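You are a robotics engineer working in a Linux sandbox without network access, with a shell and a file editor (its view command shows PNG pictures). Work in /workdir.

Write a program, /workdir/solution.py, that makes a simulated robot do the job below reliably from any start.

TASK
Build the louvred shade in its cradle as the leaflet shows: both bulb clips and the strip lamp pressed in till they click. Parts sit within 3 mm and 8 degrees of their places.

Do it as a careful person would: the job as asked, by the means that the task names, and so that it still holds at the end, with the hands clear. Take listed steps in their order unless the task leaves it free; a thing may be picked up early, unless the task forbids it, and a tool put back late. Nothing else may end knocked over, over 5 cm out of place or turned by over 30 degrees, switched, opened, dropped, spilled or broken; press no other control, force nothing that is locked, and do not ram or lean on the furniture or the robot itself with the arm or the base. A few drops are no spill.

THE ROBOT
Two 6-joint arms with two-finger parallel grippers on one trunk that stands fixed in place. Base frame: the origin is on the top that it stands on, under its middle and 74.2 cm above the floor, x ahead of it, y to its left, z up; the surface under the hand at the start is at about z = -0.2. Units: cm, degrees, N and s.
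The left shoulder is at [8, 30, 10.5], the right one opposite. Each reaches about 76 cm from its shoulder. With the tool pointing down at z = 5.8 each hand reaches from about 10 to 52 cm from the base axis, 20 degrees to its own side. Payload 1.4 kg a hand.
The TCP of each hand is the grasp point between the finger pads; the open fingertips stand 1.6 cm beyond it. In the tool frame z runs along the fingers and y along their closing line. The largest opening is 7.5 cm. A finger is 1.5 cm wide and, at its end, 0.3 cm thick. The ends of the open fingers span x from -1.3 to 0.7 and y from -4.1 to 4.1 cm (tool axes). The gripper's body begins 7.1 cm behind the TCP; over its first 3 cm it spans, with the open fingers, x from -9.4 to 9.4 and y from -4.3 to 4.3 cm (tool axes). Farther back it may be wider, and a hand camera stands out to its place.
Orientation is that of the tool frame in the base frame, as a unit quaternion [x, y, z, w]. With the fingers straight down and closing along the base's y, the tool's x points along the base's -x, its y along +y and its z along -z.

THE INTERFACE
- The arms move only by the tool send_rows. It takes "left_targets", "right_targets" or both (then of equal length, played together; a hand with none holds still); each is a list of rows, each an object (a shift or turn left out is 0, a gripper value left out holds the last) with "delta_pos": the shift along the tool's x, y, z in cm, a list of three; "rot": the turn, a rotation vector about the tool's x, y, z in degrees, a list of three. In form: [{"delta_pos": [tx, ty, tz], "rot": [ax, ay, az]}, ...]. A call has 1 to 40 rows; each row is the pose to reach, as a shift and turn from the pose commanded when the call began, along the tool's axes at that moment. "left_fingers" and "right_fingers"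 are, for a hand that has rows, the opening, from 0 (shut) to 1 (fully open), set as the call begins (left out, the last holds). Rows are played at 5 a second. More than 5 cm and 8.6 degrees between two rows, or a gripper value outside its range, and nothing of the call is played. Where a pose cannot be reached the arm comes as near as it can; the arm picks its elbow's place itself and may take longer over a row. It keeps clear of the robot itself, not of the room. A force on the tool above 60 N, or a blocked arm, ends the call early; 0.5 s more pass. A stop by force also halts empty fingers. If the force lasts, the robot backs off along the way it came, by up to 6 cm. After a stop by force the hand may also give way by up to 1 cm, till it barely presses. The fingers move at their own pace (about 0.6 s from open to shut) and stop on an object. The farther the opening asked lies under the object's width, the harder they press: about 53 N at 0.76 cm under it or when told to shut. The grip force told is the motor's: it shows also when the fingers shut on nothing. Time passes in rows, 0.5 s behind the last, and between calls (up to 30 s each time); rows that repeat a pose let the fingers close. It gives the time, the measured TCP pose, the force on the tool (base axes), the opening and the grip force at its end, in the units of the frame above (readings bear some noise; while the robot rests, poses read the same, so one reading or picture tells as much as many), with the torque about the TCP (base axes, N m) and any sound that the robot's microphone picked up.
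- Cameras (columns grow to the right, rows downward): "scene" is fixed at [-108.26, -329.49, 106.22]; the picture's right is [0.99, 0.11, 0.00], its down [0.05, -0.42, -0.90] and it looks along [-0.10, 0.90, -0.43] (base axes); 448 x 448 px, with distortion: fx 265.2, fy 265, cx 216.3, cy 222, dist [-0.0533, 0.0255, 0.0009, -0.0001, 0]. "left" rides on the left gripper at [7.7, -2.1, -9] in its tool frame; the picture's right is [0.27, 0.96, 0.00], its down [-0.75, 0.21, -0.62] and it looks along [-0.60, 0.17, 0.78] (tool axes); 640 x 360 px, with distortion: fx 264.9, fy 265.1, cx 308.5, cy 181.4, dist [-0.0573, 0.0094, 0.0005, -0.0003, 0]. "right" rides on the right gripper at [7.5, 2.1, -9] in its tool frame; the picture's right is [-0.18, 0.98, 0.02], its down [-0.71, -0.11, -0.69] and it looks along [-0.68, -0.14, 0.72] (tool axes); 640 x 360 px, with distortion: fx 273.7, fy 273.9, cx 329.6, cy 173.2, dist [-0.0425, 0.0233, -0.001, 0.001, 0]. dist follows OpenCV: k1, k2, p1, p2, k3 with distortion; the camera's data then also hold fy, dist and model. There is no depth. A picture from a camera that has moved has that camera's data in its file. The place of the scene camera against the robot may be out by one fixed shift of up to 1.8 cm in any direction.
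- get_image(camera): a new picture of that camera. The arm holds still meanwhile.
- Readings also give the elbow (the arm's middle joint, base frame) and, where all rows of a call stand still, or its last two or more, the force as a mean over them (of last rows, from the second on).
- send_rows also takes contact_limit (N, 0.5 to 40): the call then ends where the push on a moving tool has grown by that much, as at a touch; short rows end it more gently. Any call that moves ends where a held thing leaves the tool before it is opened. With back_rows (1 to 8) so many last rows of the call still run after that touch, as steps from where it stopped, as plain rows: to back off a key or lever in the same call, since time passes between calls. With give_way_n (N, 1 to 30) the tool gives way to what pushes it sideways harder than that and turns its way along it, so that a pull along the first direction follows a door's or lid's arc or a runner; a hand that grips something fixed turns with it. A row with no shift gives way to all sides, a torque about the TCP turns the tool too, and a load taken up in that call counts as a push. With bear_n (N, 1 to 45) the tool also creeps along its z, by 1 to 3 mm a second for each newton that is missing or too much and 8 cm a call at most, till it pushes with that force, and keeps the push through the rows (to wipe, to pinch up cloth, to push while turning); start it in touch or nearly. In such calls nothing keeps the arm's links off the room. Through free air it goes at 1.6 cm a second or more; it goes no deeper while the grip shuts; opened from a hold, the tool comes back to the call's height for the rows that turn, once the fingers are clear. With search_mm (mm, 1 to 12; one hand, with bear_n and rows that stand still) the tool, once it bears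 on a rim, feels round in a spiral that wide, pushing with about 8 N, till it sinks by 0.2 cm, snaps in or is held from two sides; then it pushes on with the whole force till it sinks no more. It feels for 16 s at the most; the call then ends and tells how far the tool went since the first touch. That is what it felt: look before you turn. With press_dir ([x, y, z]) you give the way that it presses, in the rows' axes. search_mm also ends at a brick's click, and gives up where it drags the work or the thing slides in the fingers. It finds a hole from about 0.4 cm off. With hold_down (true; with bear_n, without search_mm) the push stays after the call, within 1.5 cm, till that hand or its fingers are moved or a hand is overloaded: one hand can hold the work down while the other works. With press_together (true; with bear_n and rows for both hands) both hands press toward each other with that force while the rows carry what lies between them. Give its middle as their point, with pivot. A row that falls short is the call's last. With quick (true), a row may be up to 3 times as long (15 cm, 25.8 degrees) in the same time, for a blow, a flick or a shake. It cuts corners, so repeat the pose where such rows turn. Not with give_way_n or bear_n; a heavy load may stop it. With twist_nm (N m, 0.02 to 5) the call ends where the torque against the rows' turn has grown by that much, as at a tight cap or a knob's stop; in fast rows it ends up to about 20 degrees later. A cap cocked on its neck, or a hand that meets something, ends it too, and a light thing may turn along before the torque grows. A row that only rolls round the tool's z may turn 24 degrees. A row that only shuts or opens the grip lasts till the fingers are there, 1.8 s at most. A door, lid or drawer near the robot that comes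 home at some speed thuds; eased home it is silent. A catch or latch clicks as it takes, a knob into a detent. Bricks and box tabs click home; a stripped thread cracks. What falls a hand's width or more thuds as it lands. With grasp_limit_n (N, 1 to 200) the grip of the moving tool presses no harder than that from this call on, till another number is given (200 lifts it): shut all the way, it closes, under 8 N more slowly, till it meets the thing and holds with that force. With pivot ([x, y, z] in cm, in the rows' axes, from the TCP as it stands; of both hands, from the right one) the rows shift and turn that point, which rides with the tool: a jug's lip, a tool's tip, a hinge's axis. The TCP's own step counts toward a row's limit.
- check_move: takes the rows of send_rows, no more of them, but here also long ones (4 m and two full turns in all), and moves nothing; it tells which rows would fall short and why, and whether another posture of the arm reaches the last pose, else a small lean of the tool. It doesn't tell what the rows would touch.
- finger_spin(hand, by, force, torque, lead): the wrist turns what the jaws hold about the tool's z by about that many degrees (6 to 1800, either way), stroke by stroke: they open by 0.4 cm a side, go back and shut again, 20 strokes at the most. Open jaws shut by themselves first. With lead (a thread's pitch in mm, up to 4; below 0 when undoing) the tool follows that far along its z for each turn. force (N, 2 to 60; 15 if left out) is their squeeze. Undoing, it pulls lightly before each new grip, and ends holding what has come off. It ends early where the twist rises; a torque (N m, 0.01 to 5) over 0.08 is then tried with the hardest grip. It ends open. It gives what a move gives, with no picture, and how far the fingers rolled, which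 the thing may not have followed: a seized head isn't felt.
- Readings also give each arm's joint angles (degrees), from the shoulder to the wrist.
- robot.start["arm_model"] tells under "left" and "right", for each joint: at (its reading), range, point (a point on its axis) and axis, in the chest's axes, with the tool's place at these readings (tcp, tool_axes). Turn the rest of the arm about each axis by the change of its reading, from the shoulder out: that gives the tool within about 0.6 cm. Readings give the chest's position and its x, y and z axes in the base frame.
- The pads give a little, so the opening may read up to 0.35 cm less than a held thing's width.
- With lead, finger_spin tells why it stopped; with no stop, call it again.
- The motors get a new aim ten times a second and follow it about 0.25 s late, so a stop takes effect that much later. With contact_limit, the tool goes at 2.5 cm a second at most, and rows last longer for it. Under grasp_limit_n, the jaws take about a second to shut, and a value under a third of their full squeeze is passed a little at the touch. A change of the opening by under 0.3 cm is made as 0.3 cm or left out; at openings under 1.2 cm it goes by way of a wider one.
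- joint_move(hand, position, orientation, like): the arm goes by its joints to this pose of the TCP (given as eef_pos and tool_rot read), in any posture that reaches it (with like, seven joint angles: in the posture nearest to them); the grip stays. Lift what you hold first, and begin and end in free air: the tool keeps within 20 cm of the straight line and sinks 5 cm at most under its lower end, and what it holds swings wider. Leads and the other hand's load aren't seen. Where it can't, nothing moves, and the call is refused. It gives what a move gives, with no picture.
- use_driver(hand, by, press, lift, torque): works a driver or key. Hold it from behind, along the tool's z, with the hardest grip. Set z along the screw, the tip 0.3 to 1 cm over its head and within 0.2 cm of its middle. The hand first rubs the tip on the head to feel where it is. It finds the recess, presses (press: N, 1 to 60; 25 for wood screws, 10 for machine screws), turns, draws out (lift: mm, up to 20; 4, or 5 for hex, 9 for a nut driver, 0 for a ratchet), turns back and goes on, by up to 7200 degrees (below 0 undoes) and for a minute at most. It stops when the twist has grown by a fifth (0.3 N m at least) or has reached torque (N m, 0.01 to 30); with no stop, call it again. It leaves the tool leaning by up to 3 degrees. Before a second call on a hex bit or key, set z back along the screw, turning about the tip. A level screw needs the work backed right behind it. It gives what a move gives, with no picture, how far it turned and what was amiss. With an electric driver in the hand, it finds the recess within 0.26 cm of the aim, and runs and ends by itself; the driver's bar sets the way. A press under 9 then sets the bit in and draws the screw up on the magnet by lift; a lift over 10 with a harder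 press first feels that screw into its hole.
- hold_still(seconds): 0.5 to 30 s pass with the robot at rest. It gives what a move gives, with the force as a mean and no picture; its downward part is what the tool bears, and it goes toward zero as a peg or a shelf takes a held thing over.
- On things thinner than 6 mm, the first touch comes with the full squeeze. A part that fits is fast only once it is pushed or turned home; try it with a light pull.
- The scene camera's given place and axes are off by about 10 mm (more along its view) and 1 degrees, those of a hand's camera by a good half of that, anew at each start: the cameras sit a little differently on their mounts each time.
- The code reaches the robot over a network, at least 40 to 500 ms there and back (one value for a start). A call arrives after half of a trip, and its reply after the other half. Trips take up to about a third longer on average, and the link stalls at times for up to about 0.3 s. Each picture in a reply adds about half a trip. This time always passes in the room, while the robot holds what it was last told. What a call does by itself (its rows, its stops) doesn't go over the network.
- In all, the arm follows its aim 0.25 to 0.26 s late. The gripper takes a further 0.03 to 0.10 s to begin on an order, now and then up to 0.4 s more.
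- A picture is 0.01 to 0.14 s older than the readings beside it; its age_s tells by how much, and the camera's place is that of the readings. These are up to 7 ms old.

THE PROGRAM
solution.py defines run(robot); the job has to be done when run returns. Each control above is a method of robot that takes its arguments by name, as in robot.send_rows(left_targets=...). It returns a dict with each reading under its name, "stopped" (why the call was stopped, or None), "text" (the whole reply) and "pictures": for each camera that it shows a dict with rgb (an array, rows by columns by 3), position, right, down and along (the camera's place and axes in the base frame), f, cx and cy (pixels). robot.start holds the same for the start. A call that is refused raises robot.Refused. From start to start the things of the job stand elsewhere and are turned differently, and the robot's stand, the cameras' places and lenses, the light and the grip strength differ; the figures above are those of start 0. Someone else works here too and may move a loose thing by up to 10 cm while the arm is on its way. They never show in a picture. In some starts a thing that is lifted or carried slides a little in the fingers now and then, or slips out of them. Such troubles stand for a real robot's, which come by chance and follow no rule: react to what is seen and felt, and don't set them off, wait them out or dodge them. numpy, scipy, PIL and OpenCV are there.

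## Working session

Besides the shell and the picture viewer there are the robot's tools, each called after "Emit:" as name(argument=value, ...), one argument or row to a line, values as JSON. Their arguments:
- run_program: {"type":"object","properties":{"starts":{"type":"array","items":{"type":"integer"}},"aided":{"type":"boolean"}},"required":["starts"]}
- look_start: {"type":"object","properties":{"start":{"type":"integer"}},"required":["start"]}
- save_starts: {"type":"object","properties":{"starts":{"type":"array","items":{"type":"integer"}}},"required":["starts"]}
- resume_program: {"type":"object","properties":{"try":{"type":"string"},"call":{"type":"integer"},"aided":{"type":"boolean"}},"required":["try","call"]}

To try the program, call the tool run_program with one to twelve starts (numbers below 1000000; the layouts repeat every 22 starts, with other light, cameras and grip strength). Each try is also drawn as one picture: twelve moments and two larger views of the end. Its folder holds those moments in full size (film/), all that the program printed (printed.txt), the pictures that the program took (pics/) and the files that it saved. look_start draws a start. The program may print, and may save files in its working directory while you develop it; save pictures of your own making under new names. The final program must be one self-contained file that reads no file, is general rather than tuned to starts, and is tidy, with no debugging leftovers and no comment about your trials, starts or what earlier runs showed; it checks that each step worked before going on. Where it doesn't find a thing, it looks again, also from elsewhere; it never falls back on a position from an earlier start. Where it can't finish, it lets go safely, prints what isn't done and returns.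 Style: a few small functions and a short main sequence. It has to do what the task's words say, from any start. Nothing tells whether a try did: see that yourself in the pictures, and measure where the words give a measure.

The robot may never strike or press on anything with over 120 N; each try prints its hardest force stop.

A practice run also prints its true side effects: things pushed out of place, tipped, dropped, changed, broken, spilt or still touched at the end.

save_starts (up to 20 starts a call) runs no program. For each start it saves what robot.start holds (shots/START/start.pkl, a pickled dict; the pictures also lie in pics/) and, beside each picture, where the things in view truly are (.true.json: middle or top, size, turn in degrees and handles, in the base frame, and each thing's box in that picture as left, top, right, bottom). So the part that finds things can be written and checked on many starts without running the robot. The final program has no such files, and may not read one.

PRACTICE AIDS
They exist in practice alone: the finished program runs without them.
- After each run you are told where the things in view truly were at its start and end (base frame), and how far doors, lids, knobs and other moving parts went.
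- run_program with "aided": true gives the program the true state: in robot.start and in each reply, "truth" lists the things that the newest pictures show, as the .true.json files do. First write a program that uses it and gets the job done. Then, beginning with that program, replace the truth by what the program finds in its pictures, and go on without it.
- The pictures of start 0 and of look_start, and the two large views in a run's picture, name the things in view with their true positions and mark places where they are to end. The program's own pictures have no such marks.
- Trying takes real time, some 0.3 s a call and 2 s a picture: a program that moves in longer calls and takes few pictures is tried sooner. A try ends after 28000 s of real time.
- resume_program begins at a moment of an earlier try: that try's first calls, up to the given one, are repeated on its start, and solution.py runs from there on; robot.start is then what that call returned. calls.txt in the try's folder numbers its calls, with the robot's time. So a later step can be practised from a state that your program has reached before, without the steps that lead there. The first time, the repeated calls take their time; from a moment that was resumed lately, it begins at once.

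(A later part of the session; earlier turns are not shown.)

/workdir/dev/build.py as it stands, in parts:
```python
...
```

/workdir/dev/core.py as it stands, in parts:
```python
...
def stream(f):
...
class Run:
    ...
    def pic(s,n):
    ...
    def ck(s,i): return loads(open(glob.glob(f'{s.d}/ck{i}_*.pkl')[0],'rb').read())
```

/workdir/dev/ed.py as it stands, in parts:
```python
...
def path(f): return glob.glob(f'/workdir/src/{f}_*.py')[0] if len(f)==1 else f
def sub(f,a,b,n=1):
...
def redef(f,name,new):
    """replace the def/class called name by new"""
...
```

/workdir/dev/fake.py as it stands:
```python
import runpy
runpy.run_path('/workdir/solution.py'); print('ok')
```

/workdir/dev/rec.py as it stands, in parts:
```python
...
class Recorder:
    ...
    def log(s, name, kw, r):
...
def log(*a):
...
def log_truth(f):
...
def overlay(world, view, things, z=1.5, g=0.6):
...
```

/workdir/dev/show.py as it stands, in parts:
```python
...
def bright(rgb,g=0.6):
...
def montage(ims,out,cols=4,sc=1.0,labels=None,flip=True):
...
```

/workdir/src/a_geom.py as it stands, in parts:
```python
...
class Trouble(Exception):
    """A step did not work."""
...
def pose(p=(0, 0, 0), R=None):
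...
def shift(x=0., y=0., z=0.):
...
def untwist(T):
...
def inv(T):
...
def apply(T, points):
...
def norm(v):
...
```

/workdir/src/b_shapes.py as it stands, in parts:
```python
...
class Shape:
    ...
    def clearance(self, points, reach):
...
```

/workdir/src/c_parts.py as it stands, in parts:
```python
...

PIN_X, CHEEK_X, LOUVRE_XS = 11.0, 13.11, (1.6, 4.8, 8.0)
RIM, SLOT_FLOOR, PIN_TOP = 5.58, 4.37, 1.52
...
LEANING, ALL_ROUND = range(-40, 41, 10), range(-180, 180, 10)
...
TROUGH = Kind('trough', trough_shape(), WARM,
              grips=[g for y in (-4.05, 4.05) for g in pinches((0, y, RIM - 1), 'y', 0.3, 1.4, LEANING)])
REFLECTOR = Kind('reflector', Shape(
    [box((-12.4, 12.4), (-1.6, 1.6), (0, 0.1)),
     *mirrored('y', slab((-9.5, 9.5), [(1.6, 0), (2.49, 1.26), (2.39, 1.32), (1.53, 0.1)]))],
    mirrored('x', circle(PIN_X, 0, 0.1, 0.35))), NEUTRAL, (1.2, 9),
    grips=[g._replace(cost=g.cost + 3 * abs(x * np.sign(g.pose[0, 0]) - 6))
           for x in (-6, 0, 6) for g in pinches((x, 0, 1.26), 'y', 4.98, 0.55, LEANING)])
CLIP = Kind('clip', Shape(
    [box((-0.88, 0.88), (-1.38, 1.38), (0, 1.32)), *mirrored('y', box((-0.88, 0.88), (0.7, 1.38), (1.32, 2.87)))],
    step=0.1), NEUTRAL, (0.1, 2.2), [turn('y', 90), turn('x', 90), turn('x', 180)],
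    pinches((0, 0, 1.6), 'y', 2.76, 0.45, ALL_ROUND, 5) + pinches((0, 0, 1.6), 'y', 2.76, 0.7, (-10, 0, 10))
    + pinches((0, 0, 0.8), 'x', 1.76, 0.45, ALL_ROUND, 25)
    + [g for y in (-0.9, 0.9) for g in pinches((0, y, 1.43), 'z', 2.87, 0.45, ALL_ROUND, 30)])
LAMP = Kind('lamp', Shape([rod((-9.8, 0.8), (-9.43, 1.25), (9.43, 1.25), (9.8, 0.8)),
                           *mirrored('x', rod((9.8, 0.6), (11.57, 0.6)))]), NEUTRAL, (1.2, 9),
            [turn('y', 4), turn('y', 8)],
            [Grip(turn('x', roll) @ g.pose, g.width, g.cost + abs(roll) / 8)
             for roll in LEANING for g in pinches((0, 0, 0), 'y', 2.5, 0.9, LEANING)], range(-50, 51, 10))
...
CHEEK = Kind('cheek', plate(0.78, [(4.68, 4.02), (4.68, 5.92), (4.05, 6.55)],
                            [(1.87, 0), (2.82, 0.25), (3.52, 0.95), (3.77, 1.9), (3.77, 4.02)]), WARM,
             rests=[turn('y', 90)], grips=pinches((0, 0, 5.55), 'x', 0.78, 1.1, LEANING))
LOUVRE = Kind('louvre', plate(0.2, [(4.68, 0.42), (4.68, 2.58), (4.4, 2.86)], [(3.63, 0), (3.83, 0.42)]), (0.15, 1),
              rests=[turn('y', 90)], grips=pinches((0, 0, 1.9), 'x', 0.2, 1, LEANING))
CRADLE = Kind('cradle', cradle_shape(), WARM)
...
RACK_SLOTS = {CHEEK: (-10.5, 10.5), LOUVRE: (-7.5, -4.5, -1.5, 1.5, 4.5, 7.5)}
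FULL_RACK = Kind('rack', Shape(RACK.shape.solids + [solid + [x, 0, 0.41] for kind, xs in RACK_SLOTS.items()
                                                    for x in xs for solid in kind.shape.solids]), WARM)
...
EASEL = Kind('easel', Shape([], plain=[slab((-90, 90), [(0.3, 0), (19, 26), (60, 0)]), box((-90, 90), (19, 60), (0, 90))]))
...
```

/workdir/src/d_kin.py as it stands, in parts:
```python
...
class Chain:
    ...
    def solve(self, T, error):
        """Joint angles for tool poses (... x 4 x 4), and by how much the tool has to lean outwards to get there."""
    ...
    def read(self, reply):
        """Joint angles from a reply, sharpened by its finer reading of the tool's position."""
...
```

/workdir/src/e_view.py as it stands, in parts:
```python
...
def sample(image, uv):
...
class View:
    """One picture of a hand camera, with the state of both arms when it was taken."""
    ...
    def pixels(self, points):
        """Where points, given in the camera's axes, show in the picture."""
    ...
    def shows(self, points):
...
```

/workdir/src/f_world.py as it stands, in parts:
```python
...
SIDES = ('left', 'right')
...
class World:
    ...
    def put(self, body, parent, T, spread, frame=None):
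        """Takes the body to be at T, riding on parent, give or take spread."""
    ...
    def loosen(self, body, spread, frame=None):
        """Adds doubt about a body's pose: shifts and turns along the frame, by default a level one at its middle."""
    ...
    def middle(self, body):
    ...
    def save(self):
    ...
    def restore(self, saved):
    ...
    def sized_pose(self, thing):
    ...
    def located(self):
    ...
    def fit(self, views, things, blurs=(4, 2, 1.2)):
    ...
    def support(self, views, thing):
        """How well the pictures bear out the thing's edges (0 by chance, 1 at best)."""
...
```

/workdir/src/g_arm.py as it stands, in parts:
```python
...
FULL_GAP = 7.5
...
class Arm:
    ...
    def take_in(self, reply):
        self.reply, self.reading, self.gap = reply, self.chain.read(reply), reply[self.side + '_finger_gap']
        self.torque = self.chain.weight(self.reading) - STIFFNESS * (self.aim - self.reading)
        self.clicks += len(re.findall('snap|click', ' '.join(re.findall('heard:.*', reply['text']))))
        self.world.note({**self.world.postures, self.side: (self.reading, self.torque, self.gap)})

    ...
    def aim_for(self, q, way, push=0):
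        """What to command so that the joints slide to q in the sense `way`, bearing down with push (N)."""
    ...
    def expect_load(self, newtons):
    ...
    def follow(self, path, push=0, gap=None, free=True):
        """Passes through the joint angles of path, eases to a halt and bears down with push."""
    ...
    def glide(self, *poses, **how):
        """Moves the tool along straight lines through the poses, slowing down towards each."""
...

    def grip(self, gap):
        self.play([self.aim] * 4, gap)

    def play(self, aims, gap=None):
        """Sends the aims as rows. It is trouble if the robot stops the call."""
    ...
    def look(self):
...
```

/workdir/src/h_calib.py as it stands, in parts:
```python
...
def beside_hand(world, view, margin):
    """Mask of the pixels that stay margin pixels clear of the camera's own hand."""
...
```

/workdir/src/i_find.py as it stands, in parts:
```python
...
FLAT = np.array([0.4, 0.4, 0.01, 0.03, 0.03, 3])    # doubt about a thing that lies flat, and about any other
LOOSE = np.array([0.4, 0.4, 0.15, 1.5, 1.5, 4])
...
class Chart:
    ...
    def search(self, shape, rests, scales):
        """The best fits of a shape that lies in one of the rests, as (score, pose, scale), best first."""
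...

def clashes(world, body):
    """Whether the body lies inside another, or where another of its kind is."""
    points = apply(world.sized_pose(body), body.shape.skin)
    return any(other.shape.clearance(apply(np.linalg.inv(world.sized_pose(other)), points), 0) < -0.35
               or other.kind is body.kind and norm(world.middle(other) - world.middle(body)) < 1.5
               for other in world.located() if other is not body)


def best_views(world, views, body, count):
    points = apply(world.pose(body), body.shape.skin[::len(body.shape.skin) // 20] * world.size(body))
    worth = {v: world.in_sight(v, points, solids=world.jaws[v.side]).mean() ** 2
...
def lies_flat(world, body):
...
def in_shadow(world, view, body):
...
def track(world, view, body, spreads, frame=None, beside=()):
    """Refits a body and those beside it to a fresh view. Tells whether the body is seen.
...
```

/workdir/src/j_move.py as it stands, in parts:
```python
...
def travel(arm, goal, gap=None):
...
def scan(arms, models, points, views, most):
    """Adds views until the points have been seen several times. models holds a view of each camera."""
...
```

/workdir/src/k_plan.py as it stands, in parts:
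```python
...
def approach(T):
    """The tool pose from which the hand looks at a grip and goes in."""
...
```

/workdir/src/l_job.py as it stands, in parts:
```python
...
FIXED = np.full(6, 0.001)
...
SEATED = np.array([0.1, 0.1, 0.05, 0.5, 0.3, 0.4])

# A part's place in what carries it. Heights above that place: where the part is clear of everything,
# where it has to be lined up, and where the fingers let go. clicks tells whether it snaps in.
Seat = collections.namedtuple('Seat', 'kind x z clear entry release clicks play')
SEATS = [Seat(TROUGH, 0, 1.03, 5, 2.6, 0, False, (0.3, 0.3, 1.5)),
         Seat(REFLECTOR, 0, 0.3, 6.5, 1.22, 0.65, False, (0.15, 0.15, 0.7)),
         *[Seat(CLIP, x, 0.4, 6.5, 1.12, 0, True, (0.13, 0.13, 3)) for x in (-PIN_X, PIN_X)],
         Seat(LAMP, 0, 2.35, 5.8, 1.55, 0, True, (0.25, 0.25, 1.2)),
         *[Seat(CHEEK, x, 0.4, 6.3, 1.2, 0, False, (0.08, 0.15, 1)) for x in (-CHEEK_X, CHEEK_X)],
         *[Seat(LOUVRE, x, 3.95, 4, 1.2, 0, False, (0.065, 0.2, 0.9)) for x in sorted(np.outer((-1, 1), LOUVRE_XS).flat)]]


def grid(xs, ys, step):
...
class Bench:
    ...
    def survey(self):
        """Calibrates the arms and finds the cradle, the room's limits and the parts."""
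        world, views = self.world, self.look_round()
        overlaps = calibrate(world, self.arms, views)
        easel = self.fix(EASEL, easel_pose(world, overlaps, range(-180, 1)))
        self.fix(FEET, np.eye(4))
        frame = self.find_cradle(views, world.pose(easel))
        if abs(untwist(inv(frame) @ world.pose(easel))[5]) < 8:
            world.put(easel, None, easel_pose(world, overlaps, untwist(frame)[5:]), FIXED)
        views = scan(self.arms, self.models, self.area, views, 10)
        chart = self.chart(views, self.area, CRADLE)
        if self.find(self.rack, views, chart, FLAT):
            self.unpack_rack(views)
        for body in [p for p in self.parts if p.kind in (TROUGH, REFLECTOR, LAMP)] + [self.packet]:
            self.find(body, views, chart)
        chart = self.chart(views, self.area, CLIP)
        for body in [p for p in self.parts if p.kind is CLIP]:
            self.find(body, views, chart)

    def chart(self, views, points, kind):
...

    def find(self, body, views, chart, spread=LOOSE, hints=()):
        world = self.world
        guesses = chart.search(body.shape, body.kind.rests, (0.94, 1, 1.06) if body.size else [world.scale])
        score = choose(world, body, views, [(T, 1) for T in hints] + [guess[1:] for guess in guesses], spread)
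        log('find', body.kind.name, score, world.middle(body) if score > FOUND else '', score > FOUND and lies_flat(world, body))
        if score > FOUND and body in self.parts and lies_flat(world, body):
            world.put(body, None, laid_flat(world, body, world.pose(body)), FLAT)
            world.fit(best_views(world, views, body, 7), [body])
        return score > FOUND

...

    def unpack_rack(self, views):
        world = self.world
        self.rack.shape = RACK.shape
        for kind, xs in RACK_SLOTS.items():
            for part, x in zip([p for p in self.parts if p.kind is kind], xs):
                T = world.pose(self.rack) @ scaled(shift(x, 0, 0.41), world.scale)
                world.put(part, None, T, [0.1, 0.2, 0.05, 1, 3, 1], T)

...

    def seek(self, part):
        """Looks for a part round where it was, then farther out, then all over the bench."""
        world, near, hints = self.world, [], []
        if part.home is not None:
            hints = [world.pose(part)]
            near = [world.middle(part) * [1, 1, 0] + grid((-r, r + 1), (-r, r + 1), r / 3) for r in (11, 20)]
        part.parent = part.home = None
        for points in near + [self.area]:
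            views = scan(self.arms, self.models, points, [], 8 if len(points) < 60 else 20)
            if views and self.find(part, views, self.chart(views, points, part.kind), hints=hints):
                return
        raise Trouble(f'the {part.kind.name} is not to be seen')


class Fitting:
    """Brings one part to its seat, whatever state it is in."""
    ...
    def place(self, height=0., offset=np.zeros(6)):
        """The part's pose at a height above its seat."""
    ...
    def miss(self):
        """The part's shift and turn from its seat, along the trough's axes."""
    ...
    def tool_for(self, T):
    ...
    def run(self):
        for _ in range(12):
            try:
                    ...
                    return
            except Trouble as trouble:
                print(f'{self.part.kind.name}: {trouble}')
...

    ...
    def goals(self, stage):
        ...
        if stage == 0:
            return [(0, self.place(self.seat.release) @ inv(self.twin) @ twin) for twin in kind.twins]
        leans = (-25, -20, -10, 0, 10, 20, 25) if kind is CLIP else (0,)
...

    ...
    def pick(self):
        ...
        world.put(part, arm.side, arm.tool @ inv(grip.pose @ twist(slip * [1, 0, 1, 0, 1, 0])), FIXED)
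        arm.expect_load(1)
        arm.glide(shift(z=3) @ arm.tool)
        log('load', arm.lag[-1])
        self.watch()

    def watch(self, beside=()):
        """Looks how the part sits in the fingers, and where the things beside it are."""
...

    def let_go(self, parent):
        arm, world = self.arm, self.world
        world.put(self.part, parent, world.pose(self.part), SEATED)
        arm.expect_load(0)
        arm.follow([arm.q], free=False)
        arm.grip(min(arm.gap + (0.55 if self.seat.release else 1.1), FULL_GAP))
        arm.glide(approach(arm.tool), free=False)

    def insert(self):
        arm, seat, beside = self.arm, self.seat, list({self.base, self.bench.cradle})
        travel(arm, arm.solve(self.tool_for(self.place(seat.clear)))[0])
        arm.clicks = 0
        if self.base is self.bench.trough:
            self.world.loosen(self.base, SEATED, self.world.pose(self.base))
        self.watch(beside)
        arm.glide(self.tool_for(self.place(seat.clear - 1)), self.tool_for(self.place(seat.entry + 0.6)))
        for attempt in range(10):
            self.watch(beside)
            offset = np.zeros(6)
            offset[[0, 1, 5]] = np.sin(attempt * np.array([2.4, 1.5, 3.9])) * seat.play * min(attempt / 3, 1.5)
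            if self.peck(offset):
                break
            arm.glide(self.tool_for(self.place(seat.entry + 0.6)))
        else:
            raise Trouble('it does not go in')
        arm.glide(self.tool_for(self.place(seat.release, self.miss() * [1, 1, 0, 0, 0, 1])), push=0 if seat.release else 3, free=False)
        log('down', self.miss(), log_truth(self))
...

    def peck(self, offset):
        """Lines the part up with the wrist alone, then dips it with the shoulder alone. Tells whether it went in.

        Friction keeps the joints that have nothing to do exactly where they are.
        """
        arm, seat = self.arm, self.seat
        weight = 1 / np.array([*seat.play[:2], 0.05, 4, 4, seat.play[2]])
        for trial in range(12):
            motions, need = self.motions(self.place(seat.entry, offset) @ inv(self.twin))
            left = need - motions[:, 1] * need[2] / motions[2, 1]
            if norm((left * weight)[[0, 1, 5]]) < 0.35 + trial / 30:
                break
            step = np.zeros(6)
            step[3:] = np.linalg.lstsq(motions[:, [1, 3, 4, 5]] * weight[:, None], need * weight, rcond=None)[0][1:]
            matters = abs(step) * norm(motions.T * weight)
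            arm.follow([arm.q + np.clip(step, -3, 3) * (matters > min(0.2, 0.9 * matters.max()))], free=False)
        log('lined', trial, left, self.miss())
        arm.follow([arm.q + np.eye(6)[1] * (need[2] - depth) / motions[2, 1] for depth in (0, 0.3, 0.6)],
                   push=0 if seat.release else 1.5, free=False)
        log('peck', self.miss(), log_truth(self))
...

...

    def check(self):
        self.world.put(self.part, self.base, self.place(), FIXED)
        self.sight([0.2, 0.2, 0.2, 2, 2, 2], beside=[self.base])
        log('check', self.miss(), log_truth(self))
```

```bash
cd /workdir; cat > dev/tr.py <<'E'
"""tr.py run from to name.."""
exec(open('/workdir/dev/core.py').read())
R=Run(sys.argv[1])
for n in range(int(sys.argv[2]),int(sys.argv[3])+1):
    nm,kw,r=R.L[n-R.n0]
    if nm=='get_image': continue
    s='left' if any(k.startswith('left') for k in kw) or kw.get('hand')=='left' else 'right'
    print(n,s[0],r[s+'_eef_pos'],'gap',round(kw.get(s+'_fingers',np.nan)*7.5,2),r[s+'_finger_gap'],r[s+'_grip_force'],r[s+'_wrist_force'],*[f"{t['name'][-6:]}{t['centre']}y{t['yaw']:.0f}t{t['tilt']}" for t in r.get('truth') or [] if any(k in t['name'] for k in sys.argv[4:])])
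E
python dev/tr.py 014_start6 115 124 trough; python dev/tr.py 014_start3 122 128 trough; python dev/v.py 014_start6 118 122 z=1.3 cols=2
```

```text
115 r [36.68, -5.13, 5.63] gap nan 5.2 52.5 [-0.8, -1.2, -0.9] trough[36.5, 0.0, 4.0]y-83t0
116 r [36.54, -5.34, 4.34] gap nan 5.2 53.0 [-3.2, -2.9, 0.6] trough[36.5, 0.0, 4.0]y-83t0
117 r [36.6, -5.3, 4.51] gap nan 5.2 52.9 [5.4, 4.0, 0.1] trough[36.5, -0.1, 4.0]y-83t0
119 r [36.65, -5.37, 4.45] gap nan 5.2 53.1 [2.3, 2.1, 0.1] trough[36.5, -0.1, 4.0]y-83t0
120 r [36.66, -5.35, 4.45] gap 5.75 5.33 0.0 [1.5, 0.5, 0.7] trough[36.5, -0.1, 4.0]y-83t1
121 r [36.61, -5.7, 8.1] gap nan 5.36 0.0 [1.0, 0.5, -4.7] trough[36.4, -0.2, 7.4]y-83t1
123 r [21.46, -32.42, 14.49] gap nan 5.36 0.1 [3.1, 0.5, 0.4] trough[27.6, -32.8, 14.8]y171t7
124 l [36.98, 28.47, 43.0] gap 0.0 0.0 41.3 [-0.5, -2.7, -3.1] trough[27.6, -32.8, 14.8]y171t7
122 r [33.33, -10.96, 5.41] gap nan 4.78 51.4 [-0.1, -0.2, -0.5] trough[33.2, -5.7, 3.9]y92t0
123 r [33.11, -11.19, 4.15] gap nan 4.78 52.0 [-1.9, -2.9, 0.2] trough[33.2, -5.8, 3.9]y92t0
124 r [33.26, -11.26, 4.29] gap nan 4.78 51.3 [4.0, 4.2, -0.1] trough[33.2, -5.8, 3.9]y92t0
126 r [33.13, -11.15, 4.27] gap nan 4.78 51.6 [1.1, 1.0, -1.9] trough[33.2, -5.8, 3.9]y92t0
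127 r [33.31, -11.12, 4.36] gap 5.33 5.08 0.1 [0.9, 0.5, 0.9] trough[33.3, -5.8, 3.9]y93t1
128 r [33.46, -11.24, 8.48] gap nan 5.28 0.0 [-0.1, -0.5, -2.6] trough[33.3, -5.8, 3.9]y93t0
```

View /workdir/pics/m.png

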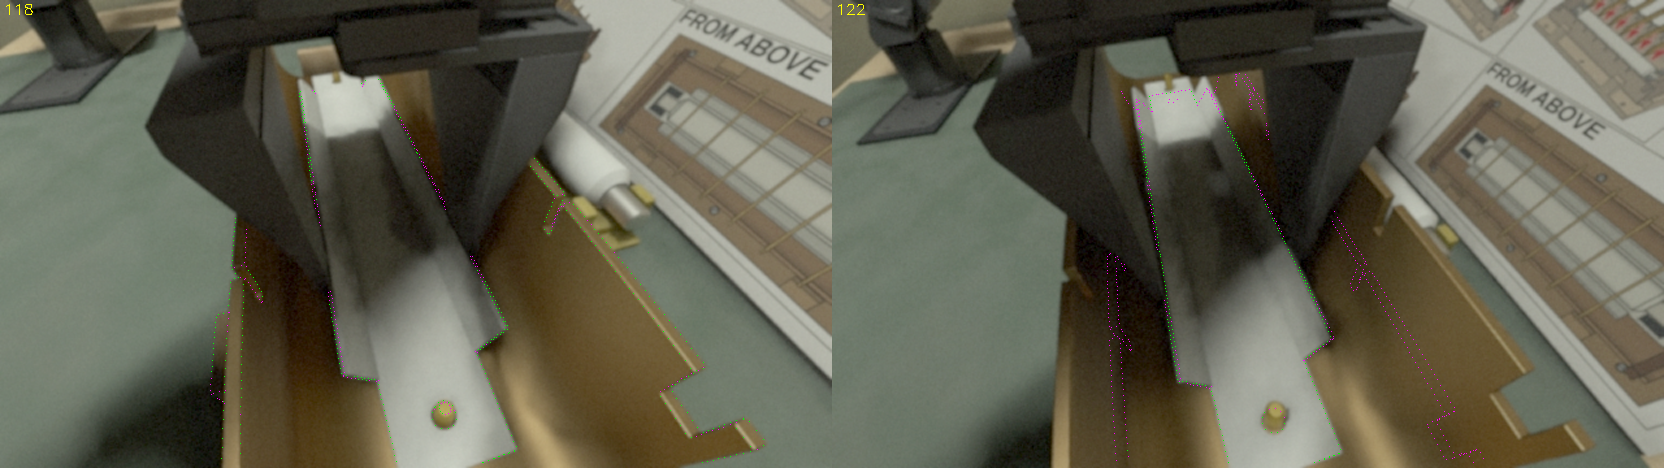

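```bash
cd /workdir; cat >> dev/core.py <<'E'
def survey_of(name):
    R=Run(name); b=R.ck(0); views=[]
    for n,side,po,wob in pickle.load(open(R.d+'/survey.pkl','rb')):
        v=View(side,R.pic(n),po,b.arms[SIDES.index(side)].white); v.wobble=wob; v.n=n; views.append(v)
    th=[]
    for e in R.L[:n+1]:
        for t in e[2].get('truth') or []:
            if not any(t['name']==o['name'] and norm(np.array(t['centre'])-o['centre'])<.6 for o in th): th.append(t)
    return R,b,views,th
def crop_to(W,v,things,im,z,pad=25):
    uv=np.vstack([v.pixels(apply(inv(W.pose(v))@W.sized_pose(t),t.shape.corners)) for t in things]); lo=np.clip(uv.min(0)-pad,0,v.size-20)*z; hi=np.clip(uv.max(0)+pad,20,v.size)*z
    return im[int(lo[1]):int(hi[1]),int(lo[0]):int(hi[0])]
E
cat > dev/t7.py <<'E'
exec(open('/workdir/dev/core.py').read())
R,b,views,th=survey_of('014_start6'); W=b.world
print([(t['centre'],t['yaw'],t['tilt']) for t in th if 'clip' in t['name']])
ch=b.chart(views,b.area,CRADLE); g=ch.search(FULL_RACK.shape,FULL_RACK.rests,[W.scale])
for s,T,_ in g[:4]: print(s,untwist(T))
W.put(b.rack,None,g[0][1],FLAT); near=best_views(W,views,b.rack,7); W.fit(near,[b.rack]); print([round(W.support([v],b.rack),2) for v in near],untwist(W.pose(b.rack)))
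montage([crop_to(W,v,[b.rack],overlay(W,v,[b.rack],1.6),1.6) for v in near[-4:]],'pics/m.png',2,1,[v.n for v in near[-4:]])
E
python dev/t7.py
```

```text
[([16.8, -22.3, 0.6], -134.0, 90), ([17.6, -31.9, 0.6], -133.0, 90)]
0.24638888 [ 40.67 -24.95   0.     0.     0.     6.18]
0.19423611 [ 37.67 -25.25   0.     0.     0.     6.18]
0.17506945 [ 34.37 -25.55   0.     0.     0.     6.18]
0.16576388 [ 43.97 -24.65   0.     0.     0.     6.18]
[np.float64(0.39), np.float64(0.37), np.float64(0.35), np.float64(0.36), np.float64(0.36), np.float64(0.38), np.float64(0.39)] [ 40.96 -24.86  -0.02   0.     0.03   5.12]
```

View /workdir/pics/m.png

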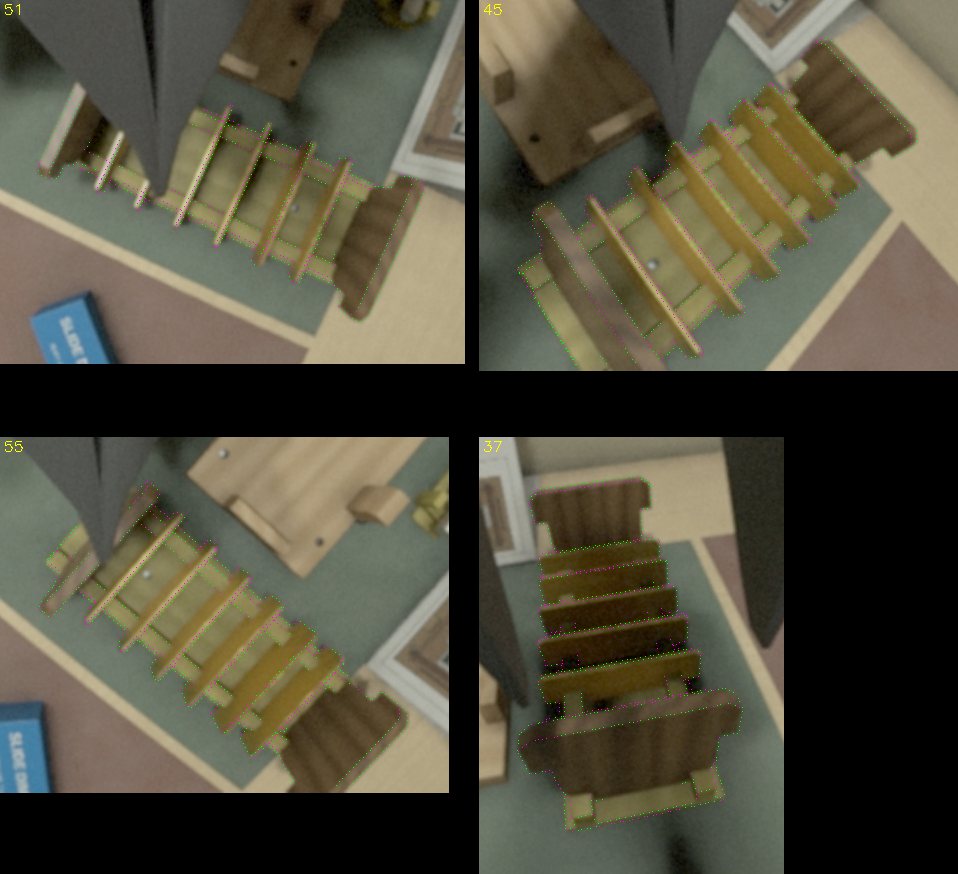

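```bash
cd /workdir; cat > dev/t8.py <<'E'
exec(open('/workdir/dev/core.py').read())
for c in stream(f'runs/{sys.argv[1]}/ctl.pkl'):
    if int(sys.argv[2])<=c['n']<=int(sys.argv[3]): print(c['n'],'daim',c['aims'][-1]-c['a0'],'dr',c['r']-c['r0'],'lead',c['aims'][-1]-c['r'])
print(c['bias'])
E
python dev/t8.py 014_start3 78 85; python dev/t8.py 014_start3 110 116; python dev/t8.py 014_start3 276 283
```

```text
79 daim [ 0.64  2.87 -0.97 -0.27 -0.13  0.58] dr [ 0.18  0.12  0.01 -0.    0.01 -0.  ] lead [-0.04 -0.95 -0.54 -1.51 -1.98  0.2 ]
80 daim [ 0.06 -0.04  0.06 -0.04  0.12 -0.07] dr [ 0.01 -0.   -0.   -0.   -0.    0.  ] lead [ 0.01 -0.99 -0.48 -1.55 -1.85  0.12]
81 daim [-0.04  0.   -0.01 -0.   -0.09  0.01] dr [-0.1  -0.    0.   -0.29 -0.2  -0.  ] lead [ 0.07 -0.99 -0.49 -1.25 -1.74  0.14]
82 daim [-0.15 -0.    0.   -0.02 -0.33  0.  ] dr [ 0.1 -0.  -0.   0.   0.1 -0. ] lead [-0.18 -0.99 -0.48 -1.27 -2.17  0.14]
83 daim [ 0.29 -0.   -0.    0.04  0.62 -0.01] dr [-0.  0.  0.  0.  0. -0.] lead [ 0.11 -0.99 -0.48 -1.23 -1.56  0.13]
84 daim [-0.22 -0.    0.   -0.03 -0.48  0.  ] dr [ 0.03  0.    0.01 -0.09 -0.01  0.  ] lead [-0.14 -0.99 -0.49 -1.17 -2.02  0.13]
85 daim [ 0.23  0.01  0.01  0.03  0.5  -0.  ] dr [ 0.    0.02 -0.08  0.01 -0.   -0.  ] lead [ 0.09 -1.01 -0.4  -1.15 -1.53  0.13]
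[ 0.27  0.33  0.27  0.65  0.67  0.8  -0.01 -0.16  0.37 -0.31  0.   -0.08  0.17 -0.05  0.  ]
111 daim [-0.37 -1.66 -0.85 -0.41  1.98 -0.66] dr [-0.11 -0.1  -0.09  0.01  0.4  -0.1 ] lead [ 0.03 -0.43 -0.27 -1.15  0.93  0.07]
112 daim [ 0.03 -0.03 -0.05  0.05 -0.89 -0.06] dr [ 0.01 -0.   -0.   -0.4  -0.    0.  ] lead [ 0.05 -0.46 -0.32 -0.69  0.04  0.01]
113 daim [-0.01 -0.   -0.   -0.01 -0.93  0.  ] dr [ 0.08  0.    0.    0.   -0.19 -0.  ] lead [-0.04 -0.46 -0.33 -0.7  -0.7   0.02]
114 daim [0.19 0.   0.   0.   2.2  1.17] dr [ 0.02 -0.    0.    0.    0.79  0.3 ] lead [ 0.13 -0.45 -0.33 -0.71  0.71  0.88]
115 daim [-0.15 -0.    0.   -0.01 -2.12 -0.93] dr [-0.09  0.01 -0.   -0.01 -0.61 -0.  ] lead [ 0.06 -0.47 -0.32 -0.71 -0.8  -0.05]
116 daim [-0.04  0.01 -0.    0.   -0.08 -0.98] dr [-0.01  0.    0.    0.    0.   -0.2 ] lead [ 0.03 -0.46 -0.33 -0.71 -0.89 -0.83]
[ 0.27  0.33  0.27  0.65  0.67  0.8  -0.01 -0.16  0.37 -0.31  0.   -0.08  0.17 -0.05  0.  ]
276 daim [-1.7   2.68  7.14 -9.52 -3.27 -0.39] dr [-1.32  3.11  6.81 -8.09 -1.79 -1.  ] lead [-0.1   0.72  1.   -0.91 -0.76 -0.28]
278 daim [ 0.17 -1.12 -1.25  0.09  1.88  1.33] dr [ 0.02 -0.02 -0.02 -0.    0.39  0.2 ] lead [ 0.05 -0.39 -0.23 -0.82  0.73  0.85]
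279 daim [-0.15  0.04  0.04 -0.04 -1.95 -0.98] dr [-0.02  0.   -0.   -0.01 -0.39 -0.  ] lead [-0.08 -0.35 -0.18 -0.86 -0.83 -0.13]
280 daim [ 0.13  0.   -0.01  0.01  1.93  0.08] dr [ 0.01 -0.   -0.01 -0.01  0.39  0.  ] lead [ 0.03 -0.34 -0.17 -0.84  0.71 -0.05]
281 daim [-0.12 -0.   -0.01  0.01 -1.91 -0.  ] dr [-0.01 -0.    0.02 -0.08 -0.29 -0.  ] lead [-0.08 -0.35 -0.21 -0.75 -0.91 -0.05]
282 daim [ 0.12 -0.    0.02 -0.02  1.91 -0.  ] dr [ 0.1 -0.  -0.  -0.   0.3  0. ] lead [-0.06 -0.35 -0.18 -0.77  0.7  -0.05]
283 daim [ 0.08 -0.   -0.    0.    0.14  0.  ] dr [0. 0. 0. 0. 0. 0.] lead [ 0.02 -0.35 -0.19 -0.76  0.85 -0.05]
[ 0.27  0.33  0.27  0.65  0.67  0.8  -0.01 -0.16  0.37 -0.31  0.   -0.08  0.17 -0.05  0.  ]
```

```bash
cd /workdir; cat > dev/leaf.py <<'E'
exec(open('/workdir/dev/core.py').read())
ims=[]
for name in sys.argv[1:]:
    R,b,views,th=survey_of(name); W=b.world; E=W.pose([x for x in W.bodies if x.kind is EASEL][0]); E=E@shift(x=(inv(E)@W.pose(b.cradle))[0,3]-3)
    u,s=np.meshgrid(np.arange(-23,23,.065),np.arange(31,0,-.065)); P=apply(E,np.dstack([u,s*.59,s*.808]))
    best=np.zeros(u.shape); out=np.zeros((*u.shape,3),np.uint8)
    for v in views:
        L=apply(inv(W.pose(v)),P); uv=v.pixels(L); w=v.shows(L)*sample(beside_hand(W,v,8),uv)*abs((W.pose(v)[:3,3]-E[:3,3])@(E[:3,:3]@[0,.808,-.59]))/np.maximum(L[...,2],1)**3*(L[...,2]/norm(L))
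        out[w>best]=sample(v.rgb,uv)[w>best]; best=np.maximum(w,best)
    ims.append(bright(out))
montage(ims,'pics/m.png',2,1,sys.argv[1:],flip=False)
E
python dev/leaf.py 014_start3 014_start6; python - <<'E'
import json,glob
print([(d.split('/')[1],{t['tilt'] for f in glob.glob(d+'/pics/*.true.json') for t in json.load(open(f))['things'] if 'strip lamp' in t['name']}) for d in glob.glob('shots/*')])
E
```

```text
[('3', {5}), ('33', {0}), ('8', {5}), ('5', {5}), ('17', {5}), ('26', {9}), ('21', {5}), ('9', {5}), ('2', {5}), ('11', {0}), ('13', {5}), ('6', {4}), ('14', {5}), ('19', {5}), ('36', {5}), ('7', {5}), ('0', {5}), ('22', {5}), ('20', {5}), ('10', {5}), ('18', {5}), ('15', {5}), ('12', set()), ('16', {5}), ('4', {9}), ('1', {5}), ('34', set())]
```

View /workdir/pics/m.png

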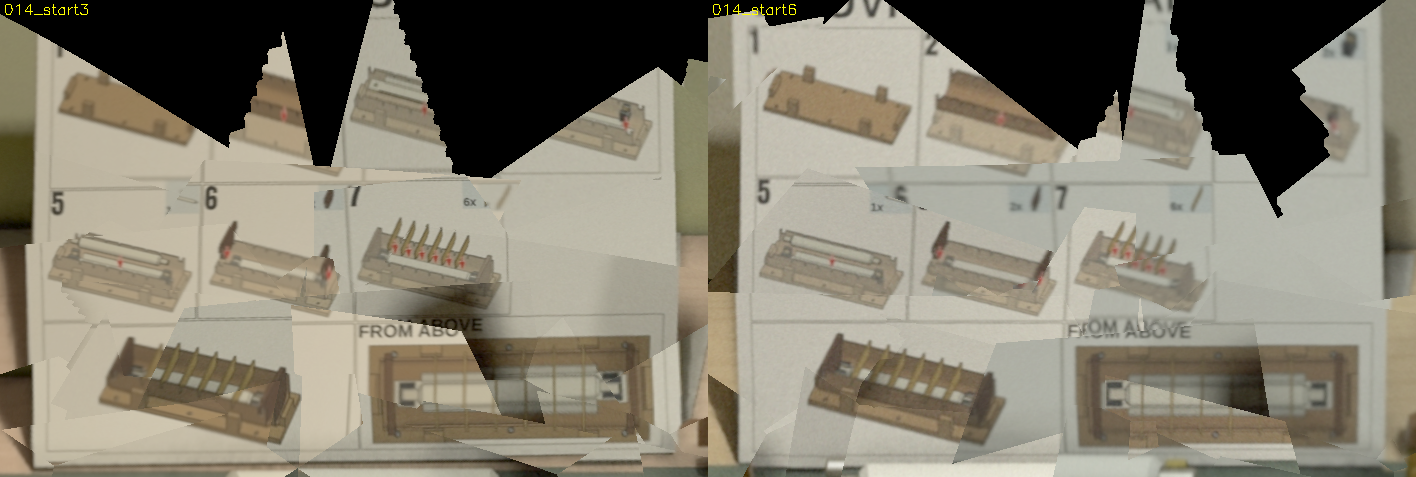

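```bash
cd /workdir; python - <<'E'
import sys; sys.path.insert(0,'dev')
from ed import *
redef('i','clashes','''
def clashes(world, body):
    """Whether the body lies inside another, well inside a keep-off zone, or where another of its kind is."""
    points = apply(world.sized_pose(body), body.shape.skin)
    return points[:, 0].mean() < 6 or any(
        other.shape.clearance(apply(np.linalg.inv(world.sized_pose(other)), points), 0)
        < (-0.35 if len(other.shape.points) else -2.5)
        or other.kind is body.kind and norm(world.middle(other) - world.middle(body)) < 1.5
        for other in world.located() if other is not body)
''')
sub('g','''    def grip(self, gap):''','''    def nudge(self, step):
        """Turns some joints a little and slackens them again. Friction keeps the others exactly where they are."""
        way = np.sign(step)
        slack = self.aim_for(self.q, way) - self.aim_for(self.q, 0 * way) - 0.1 * way
        self.play([self.aim + slack + share * step for share in (0, 0.5, 0.8, 1, 1, 1)] + [self.aim + step])

    def grip(self, gap):''')
sub('g',"        self.torque = self.chain","        self.squeeze = reply[self.side + '_grip_force']\n        self.torque = self.chain")
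redef('l','peck','''
    def peck(self, offset):
        """Lines the part up with the wrist alone, then dips it with the shoulder alone. Tells whether it went in."""
        arm, seat = self.arm, self.seat
        weight = 1 / np.array([*seat.play[:2], 0.05, 4, 4, seat.play[2]])
        for trial in range(12):
            motions, need = self.motions(self.place(seat.entry, offset) @ inv(self.twin))
            left = need - motions[:, 1] * need[2] / motions[2, 1]
            if norm((left * weight)[[0, 1, 5]]) < 0.35 + trial / 30:
                break
            step = np.zeros(6)
            step[3:] = np.linalg.lstsq(motions[:, [1, 3, 4, 5]] * weight[:, None], need * weight, rcond=None)[0][1:]
            matters = abs(step) * norm(motions.T * weight)
            arm.nudge(np.clip(step, -3, 3) * (matters > min(0.2, 0.9 * matters.max())))
        log('lined', trial, left, self.miss()[2])
        arm.nudge(np.eye(6)[1] * (need[2] - seat.dip) / motions[2, 1])
        log('peck', self.miss(), log_truth(self))
        return self.miss()[2] < seat.entry * self.world.scale - seat.dip / 2
''')
sub('l','''# A part's place in what carries it. Heights above that place: where the part is clear of everything,
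# where it has to be lined up, and where the fingers let go. clicks tells whether it snaps in.
Seat = collections.namedtuple('Seat', 'kind x z clear entry release clicks play')
SEATS = [Seat(TROUGH, 0, 1.03, 5, 2.6, 0, False, (0.3, 0.3, 1.5)),
         Seat(REFLECTOR, 0, 0.3, 6.5, 1.22, 0.65, False, (0.15, 0.15, 0.7)),
         *[Seat(CLIP, x, 0.4, 6.5, 1.12, 0, True, (0.13, 0.13, 3)) for x in (-PIN_X, PIN_X)],
         Seat(LAMP, 0, 2.35, 5.8, 1.55, 0, True, (0.25, 0.25, 1.2)),
         *[Seat(CHEEK, x, 0.4, 6.3, 1.2, 0, False, (0.08, 0.15, 1)) for x in (-CHEEK_X, CHEEK_X)],
         *[Seat(LOUVRE, x, 3.95, 4, 1.2, 0, False, (0.065, 0.2, 0.9)) for x in sorted(np.outer((-1, 1), LOUVRE_XS).flat)]]
''','''# x, z: a part's place in what carries it. clear, entry, release: the heights above that place at which it
# is clear of everything, has to be lined up, and is let go. dip: how far below the entry it is tried.
# play: the shifts and the turn that the entry allows. clicks: whether it snaps in.
Seat = collections.namedtuple('Seat', 'kind x z clear entry release dip play clicks')
SEATS = [Seat(TROUGH, 0, 1.03, 5, 2.6, 0, 0.8, (0.3, 0.3, 1.5), False),
         Seat(REFLECTOR, 0, 0.3, 6.5, 1.22, 0.75, 0.65, (0.15, 0.15, 0.7), False),
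         *[Seat(CLIP, x, 0.4, 6.5, 1.12, 0, 0.8, (0.13, 0.13, 3), True) for x in (-PIN_X, PIN_X)],
         Seat(LAMP, 0, 2.35, 5.8, 1.55, 0, 0.9, (0.25, 0.25, 1.2), True),
         *[Seat(CHEEK, x, 0.4, 6.3, 1.2, 0, 0.85, (0.08, 0.15, 1), False) for x in (-CHEEK_X, CHEEK_X)],
         *[Seat(LOUVRE, x, 3.9, 4, 1.2, 0, 0.85, (0.065, 0.2, 0.9), False) for x in LOUVRE_XS]]
''')
sub('c',"(1.6, 4.8, 8.0)","(-8, -4.8, -1.6, 1.6, 4.8, 8)")
sub('c',"4.98, 0.55, LEANING","4.98, 0.5, LEANING")
redef('l','let_go','''
    def let_go(self, parent):
        arm, world = self.arm, self.world
        world.put(self.part, parent, world.pose(self.part), SEATED)
        arm.expect_load(0)
        arm.relax()
        wide = min(arm.gap + (0.55 if self.seat.release and parent else 1.1), FULL_GAP - 0.1)
        for _ in range(3):
            arm.grip(wide)
            if arm.gap > wide - 0.12:
                break
            log('wedged', wide, arm.gap)
            arm.grip(arm.gap - 0.4)    # fingers that spread against the trough would lift it
            if arm.squeeze < 4:
                break
            arm.glide(shift(z=0.25) @ arm.tool, free=False)
        arm.glide(approach(arm.tool), free=False)
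''')
sub('g','''    def grip(self, gap):''','''    def relax(self):
        self.follow([self.q], free=False)

    def grip(self, gap):''')
redef('l','insert','''
    def insert(self):
        arm, seat, beside = self.arm, self.seat, list({self.base, self.bench.cradle})
        travel(arm, arm.solve(self.tool_for(self.place(seat.clear)))[0])
        if self.base is self.bench.trough:
            self.world.loosen(self.base, SEATED, self.world.pose(self.base))
        self.watch(beside)
        arm.glide(self.tool_for(self.place(seat.clear - 1)), self.tool_for(self.place(seat.entry + 0.6)))
        for attempt in range(10):
            arm.relax()
            self.watch(beside)
            offset = np.zeros(6)
            offset[[0, 1, 5]] = np.sin(attempt * np.array([2.4, 1.5, 3.9])) * seat.play * min(attempt / 2, 1.8)
            if self.peck(offset) and self.lower():
                return
            arm.glide(self.tool_for(self.place(seat.entry + 0.6)))
        raise Trouble('it does not go in')
''')
redef('l','press','''
    def lower(self):
        """Lowers the part that has entered, and presses it if it has to click. Tells whether it is home."""
        arm, seat = self.arm, self.seat
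        with contextlib.suppress(Trouble):
            T = self.place(seat.release, self.miss() * [0.5, 0.5, 0, 0, 0, 1])
            arm.glide(self.tool_for(T), push=0 if seat.release else 3, free=False)
            log('down', self.miss(), log_truth(self))
            for push in range(8, 50, 8):
                if seat.clicks and not arm.clicks:
                    arm.play([arm.aim_for(arm.solve(self.tool_for(self.place()))[0], np.zeros(6), push)] * 3)
                    log('press', push, self.miss(), log_truth(self))
        return arm.clicks if seat.clicks else self.miss()[2] < seat.release + 0.6
''')
sub('l',"        arm.expect_load(1)\n","        arm.expect_load(1)\n        arm.clicks = 0\n")
redef('l','check','''
    def check(self):
        """Looks whether the part has stayed in its seat: from above it, and if in doubt from several sides."""
        if not self.is_seated([self.arm.look()]) and not self.seat.clicks and not self.is_seated(self.bench.overview()):
            self.lost = True
            raise Trouble('it is not in its seat')

    def is_seated(self, views):
        world, part, near = self.world, self.part, np.array([0.1, 0.1, 0.03, 0.3, 0.3, 0.3])
        world.put(part, self.base, self.place(), FIXED)
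        start, results = world.save(), []
        for spread in (near + 3 * np.eye(6)[4] * (part.kind in RACK_SLOTS), LOOSE + 0.5):
            world.loosen(self.base, SEATED * (self.base is self.bench.trough), world.pose(self.base))
            world.loosen(part, spread, world.pose(part))
            world.fit(views, [part, self.base], (4, 2, 1.2) if not results else (12, 7, 4, 2, 1.2))
            corners = part.shape.bounds * world.scale
            off = norm(apply(world.pose(part), corners) - apply(self.place(), corners)).max()
            results.append((world.support(views, part), off))
            log_base = world.support(views, self.base)
            world.restore(start)
        log('check', part.kind.name, len(views), np.array(results[0]), np.array(results[1]), log_base, log_truth(self))
        (seated, _), (free, off) = results
        return seated > 0.15 and (off < 0.7 or free < 1.4 * seated)
''')
sub('l','''    def seek(self, part):''','''    def overview(self):
        points = apply(self.world.pose(self.cradle), grid((-14, 15), (-4, 5), 4) + [0, 0, 4])
        return scan(self.arms, self.models, points, [], 4)

    def seek(self, part):''')
redef('l','sight','''
    def sight(self):
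        """Looks where the part lies. In a deep shadow it is taken to be where it was."""
        world, part, view = self.world, self.part, self.arm.look()
        spread = FLAT if lies_flat(world, part) else LOOSE / 2
        if not track(world, view, part, (spread, 2 * spread)) and not in_shadow(world, view, part):
            self.lost = True
            raise Trouble('it is not where it was')
''')
sub('l',"            return [(0, self.place(self.seat.release) @ inv(self.twin) @ twin) for twin in kind.twins]","            return [(40 * abs(twin[2, 1]), self.place(self.seat.release) @ inv(self.twin) @ twin) for twin in kind.twins]")
sub('l','''        if self.find(self.rack, views, chart, FLAT):
            self.unpack_rack(views)
        for body in [p for p in self.parts if p.kind in (TROUGH, REFLECTOR, LAMP)] + [self.packet]:
            self.find(body, views, chart)
        chart = self.chart(views, self.area, CLIP)
        for body in [p for p in self.parts if p.kind is CLIP]:
            self.find(body, views, chart)
''','''        if not self.find(self.rack, views, chart):
            self.seek(self.rack)
        self.unpack_rack()
        for body in [p for p in self.parts if p.kind in (TROUGH, REFLECTOR, LAMP)] + [self.packet]:
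            self.find(body, views, chart)
        chart = self.chart(views, self.area, CLIP)
        for body in [p for p in self.parts if p.kind is CLIP]:
            self.find(body, views, chart)
''')
sub('l',"def unpack_rack(self, views):","def unpack_rack(self):")
sub('l',"def find(self, body, views, chart, spread=LOOSE, hints=()):\n        world = self.world","def find(self, body, views, chart, hints=()):\n        world, spread = self.world, FLAT if body is self.rack else LOOSE")
sub('l','''        world, near, hints = self.world, [], []''','''        world, near, hints = self.world, [], []''')
sub('m',"    except Trouble as trouble:","        views = bench.overview()\n        for part, seat in zip(bench.parts, SEATS):\n            Fitting(bench, part, seat).is_seated(views)\n    except Trouble as trouble:")
E
python dev/build.py dev troubles=5 && python dev/fake.py; (for i in $(seq 40); do free -m | sed -n 2p; ps -eo rss,pcpu,comm --sort=-rss | sed -n 2,3p; sleep 30; done > /tmp/mem.txt 2>&1 &) 
```

```text
ok
```

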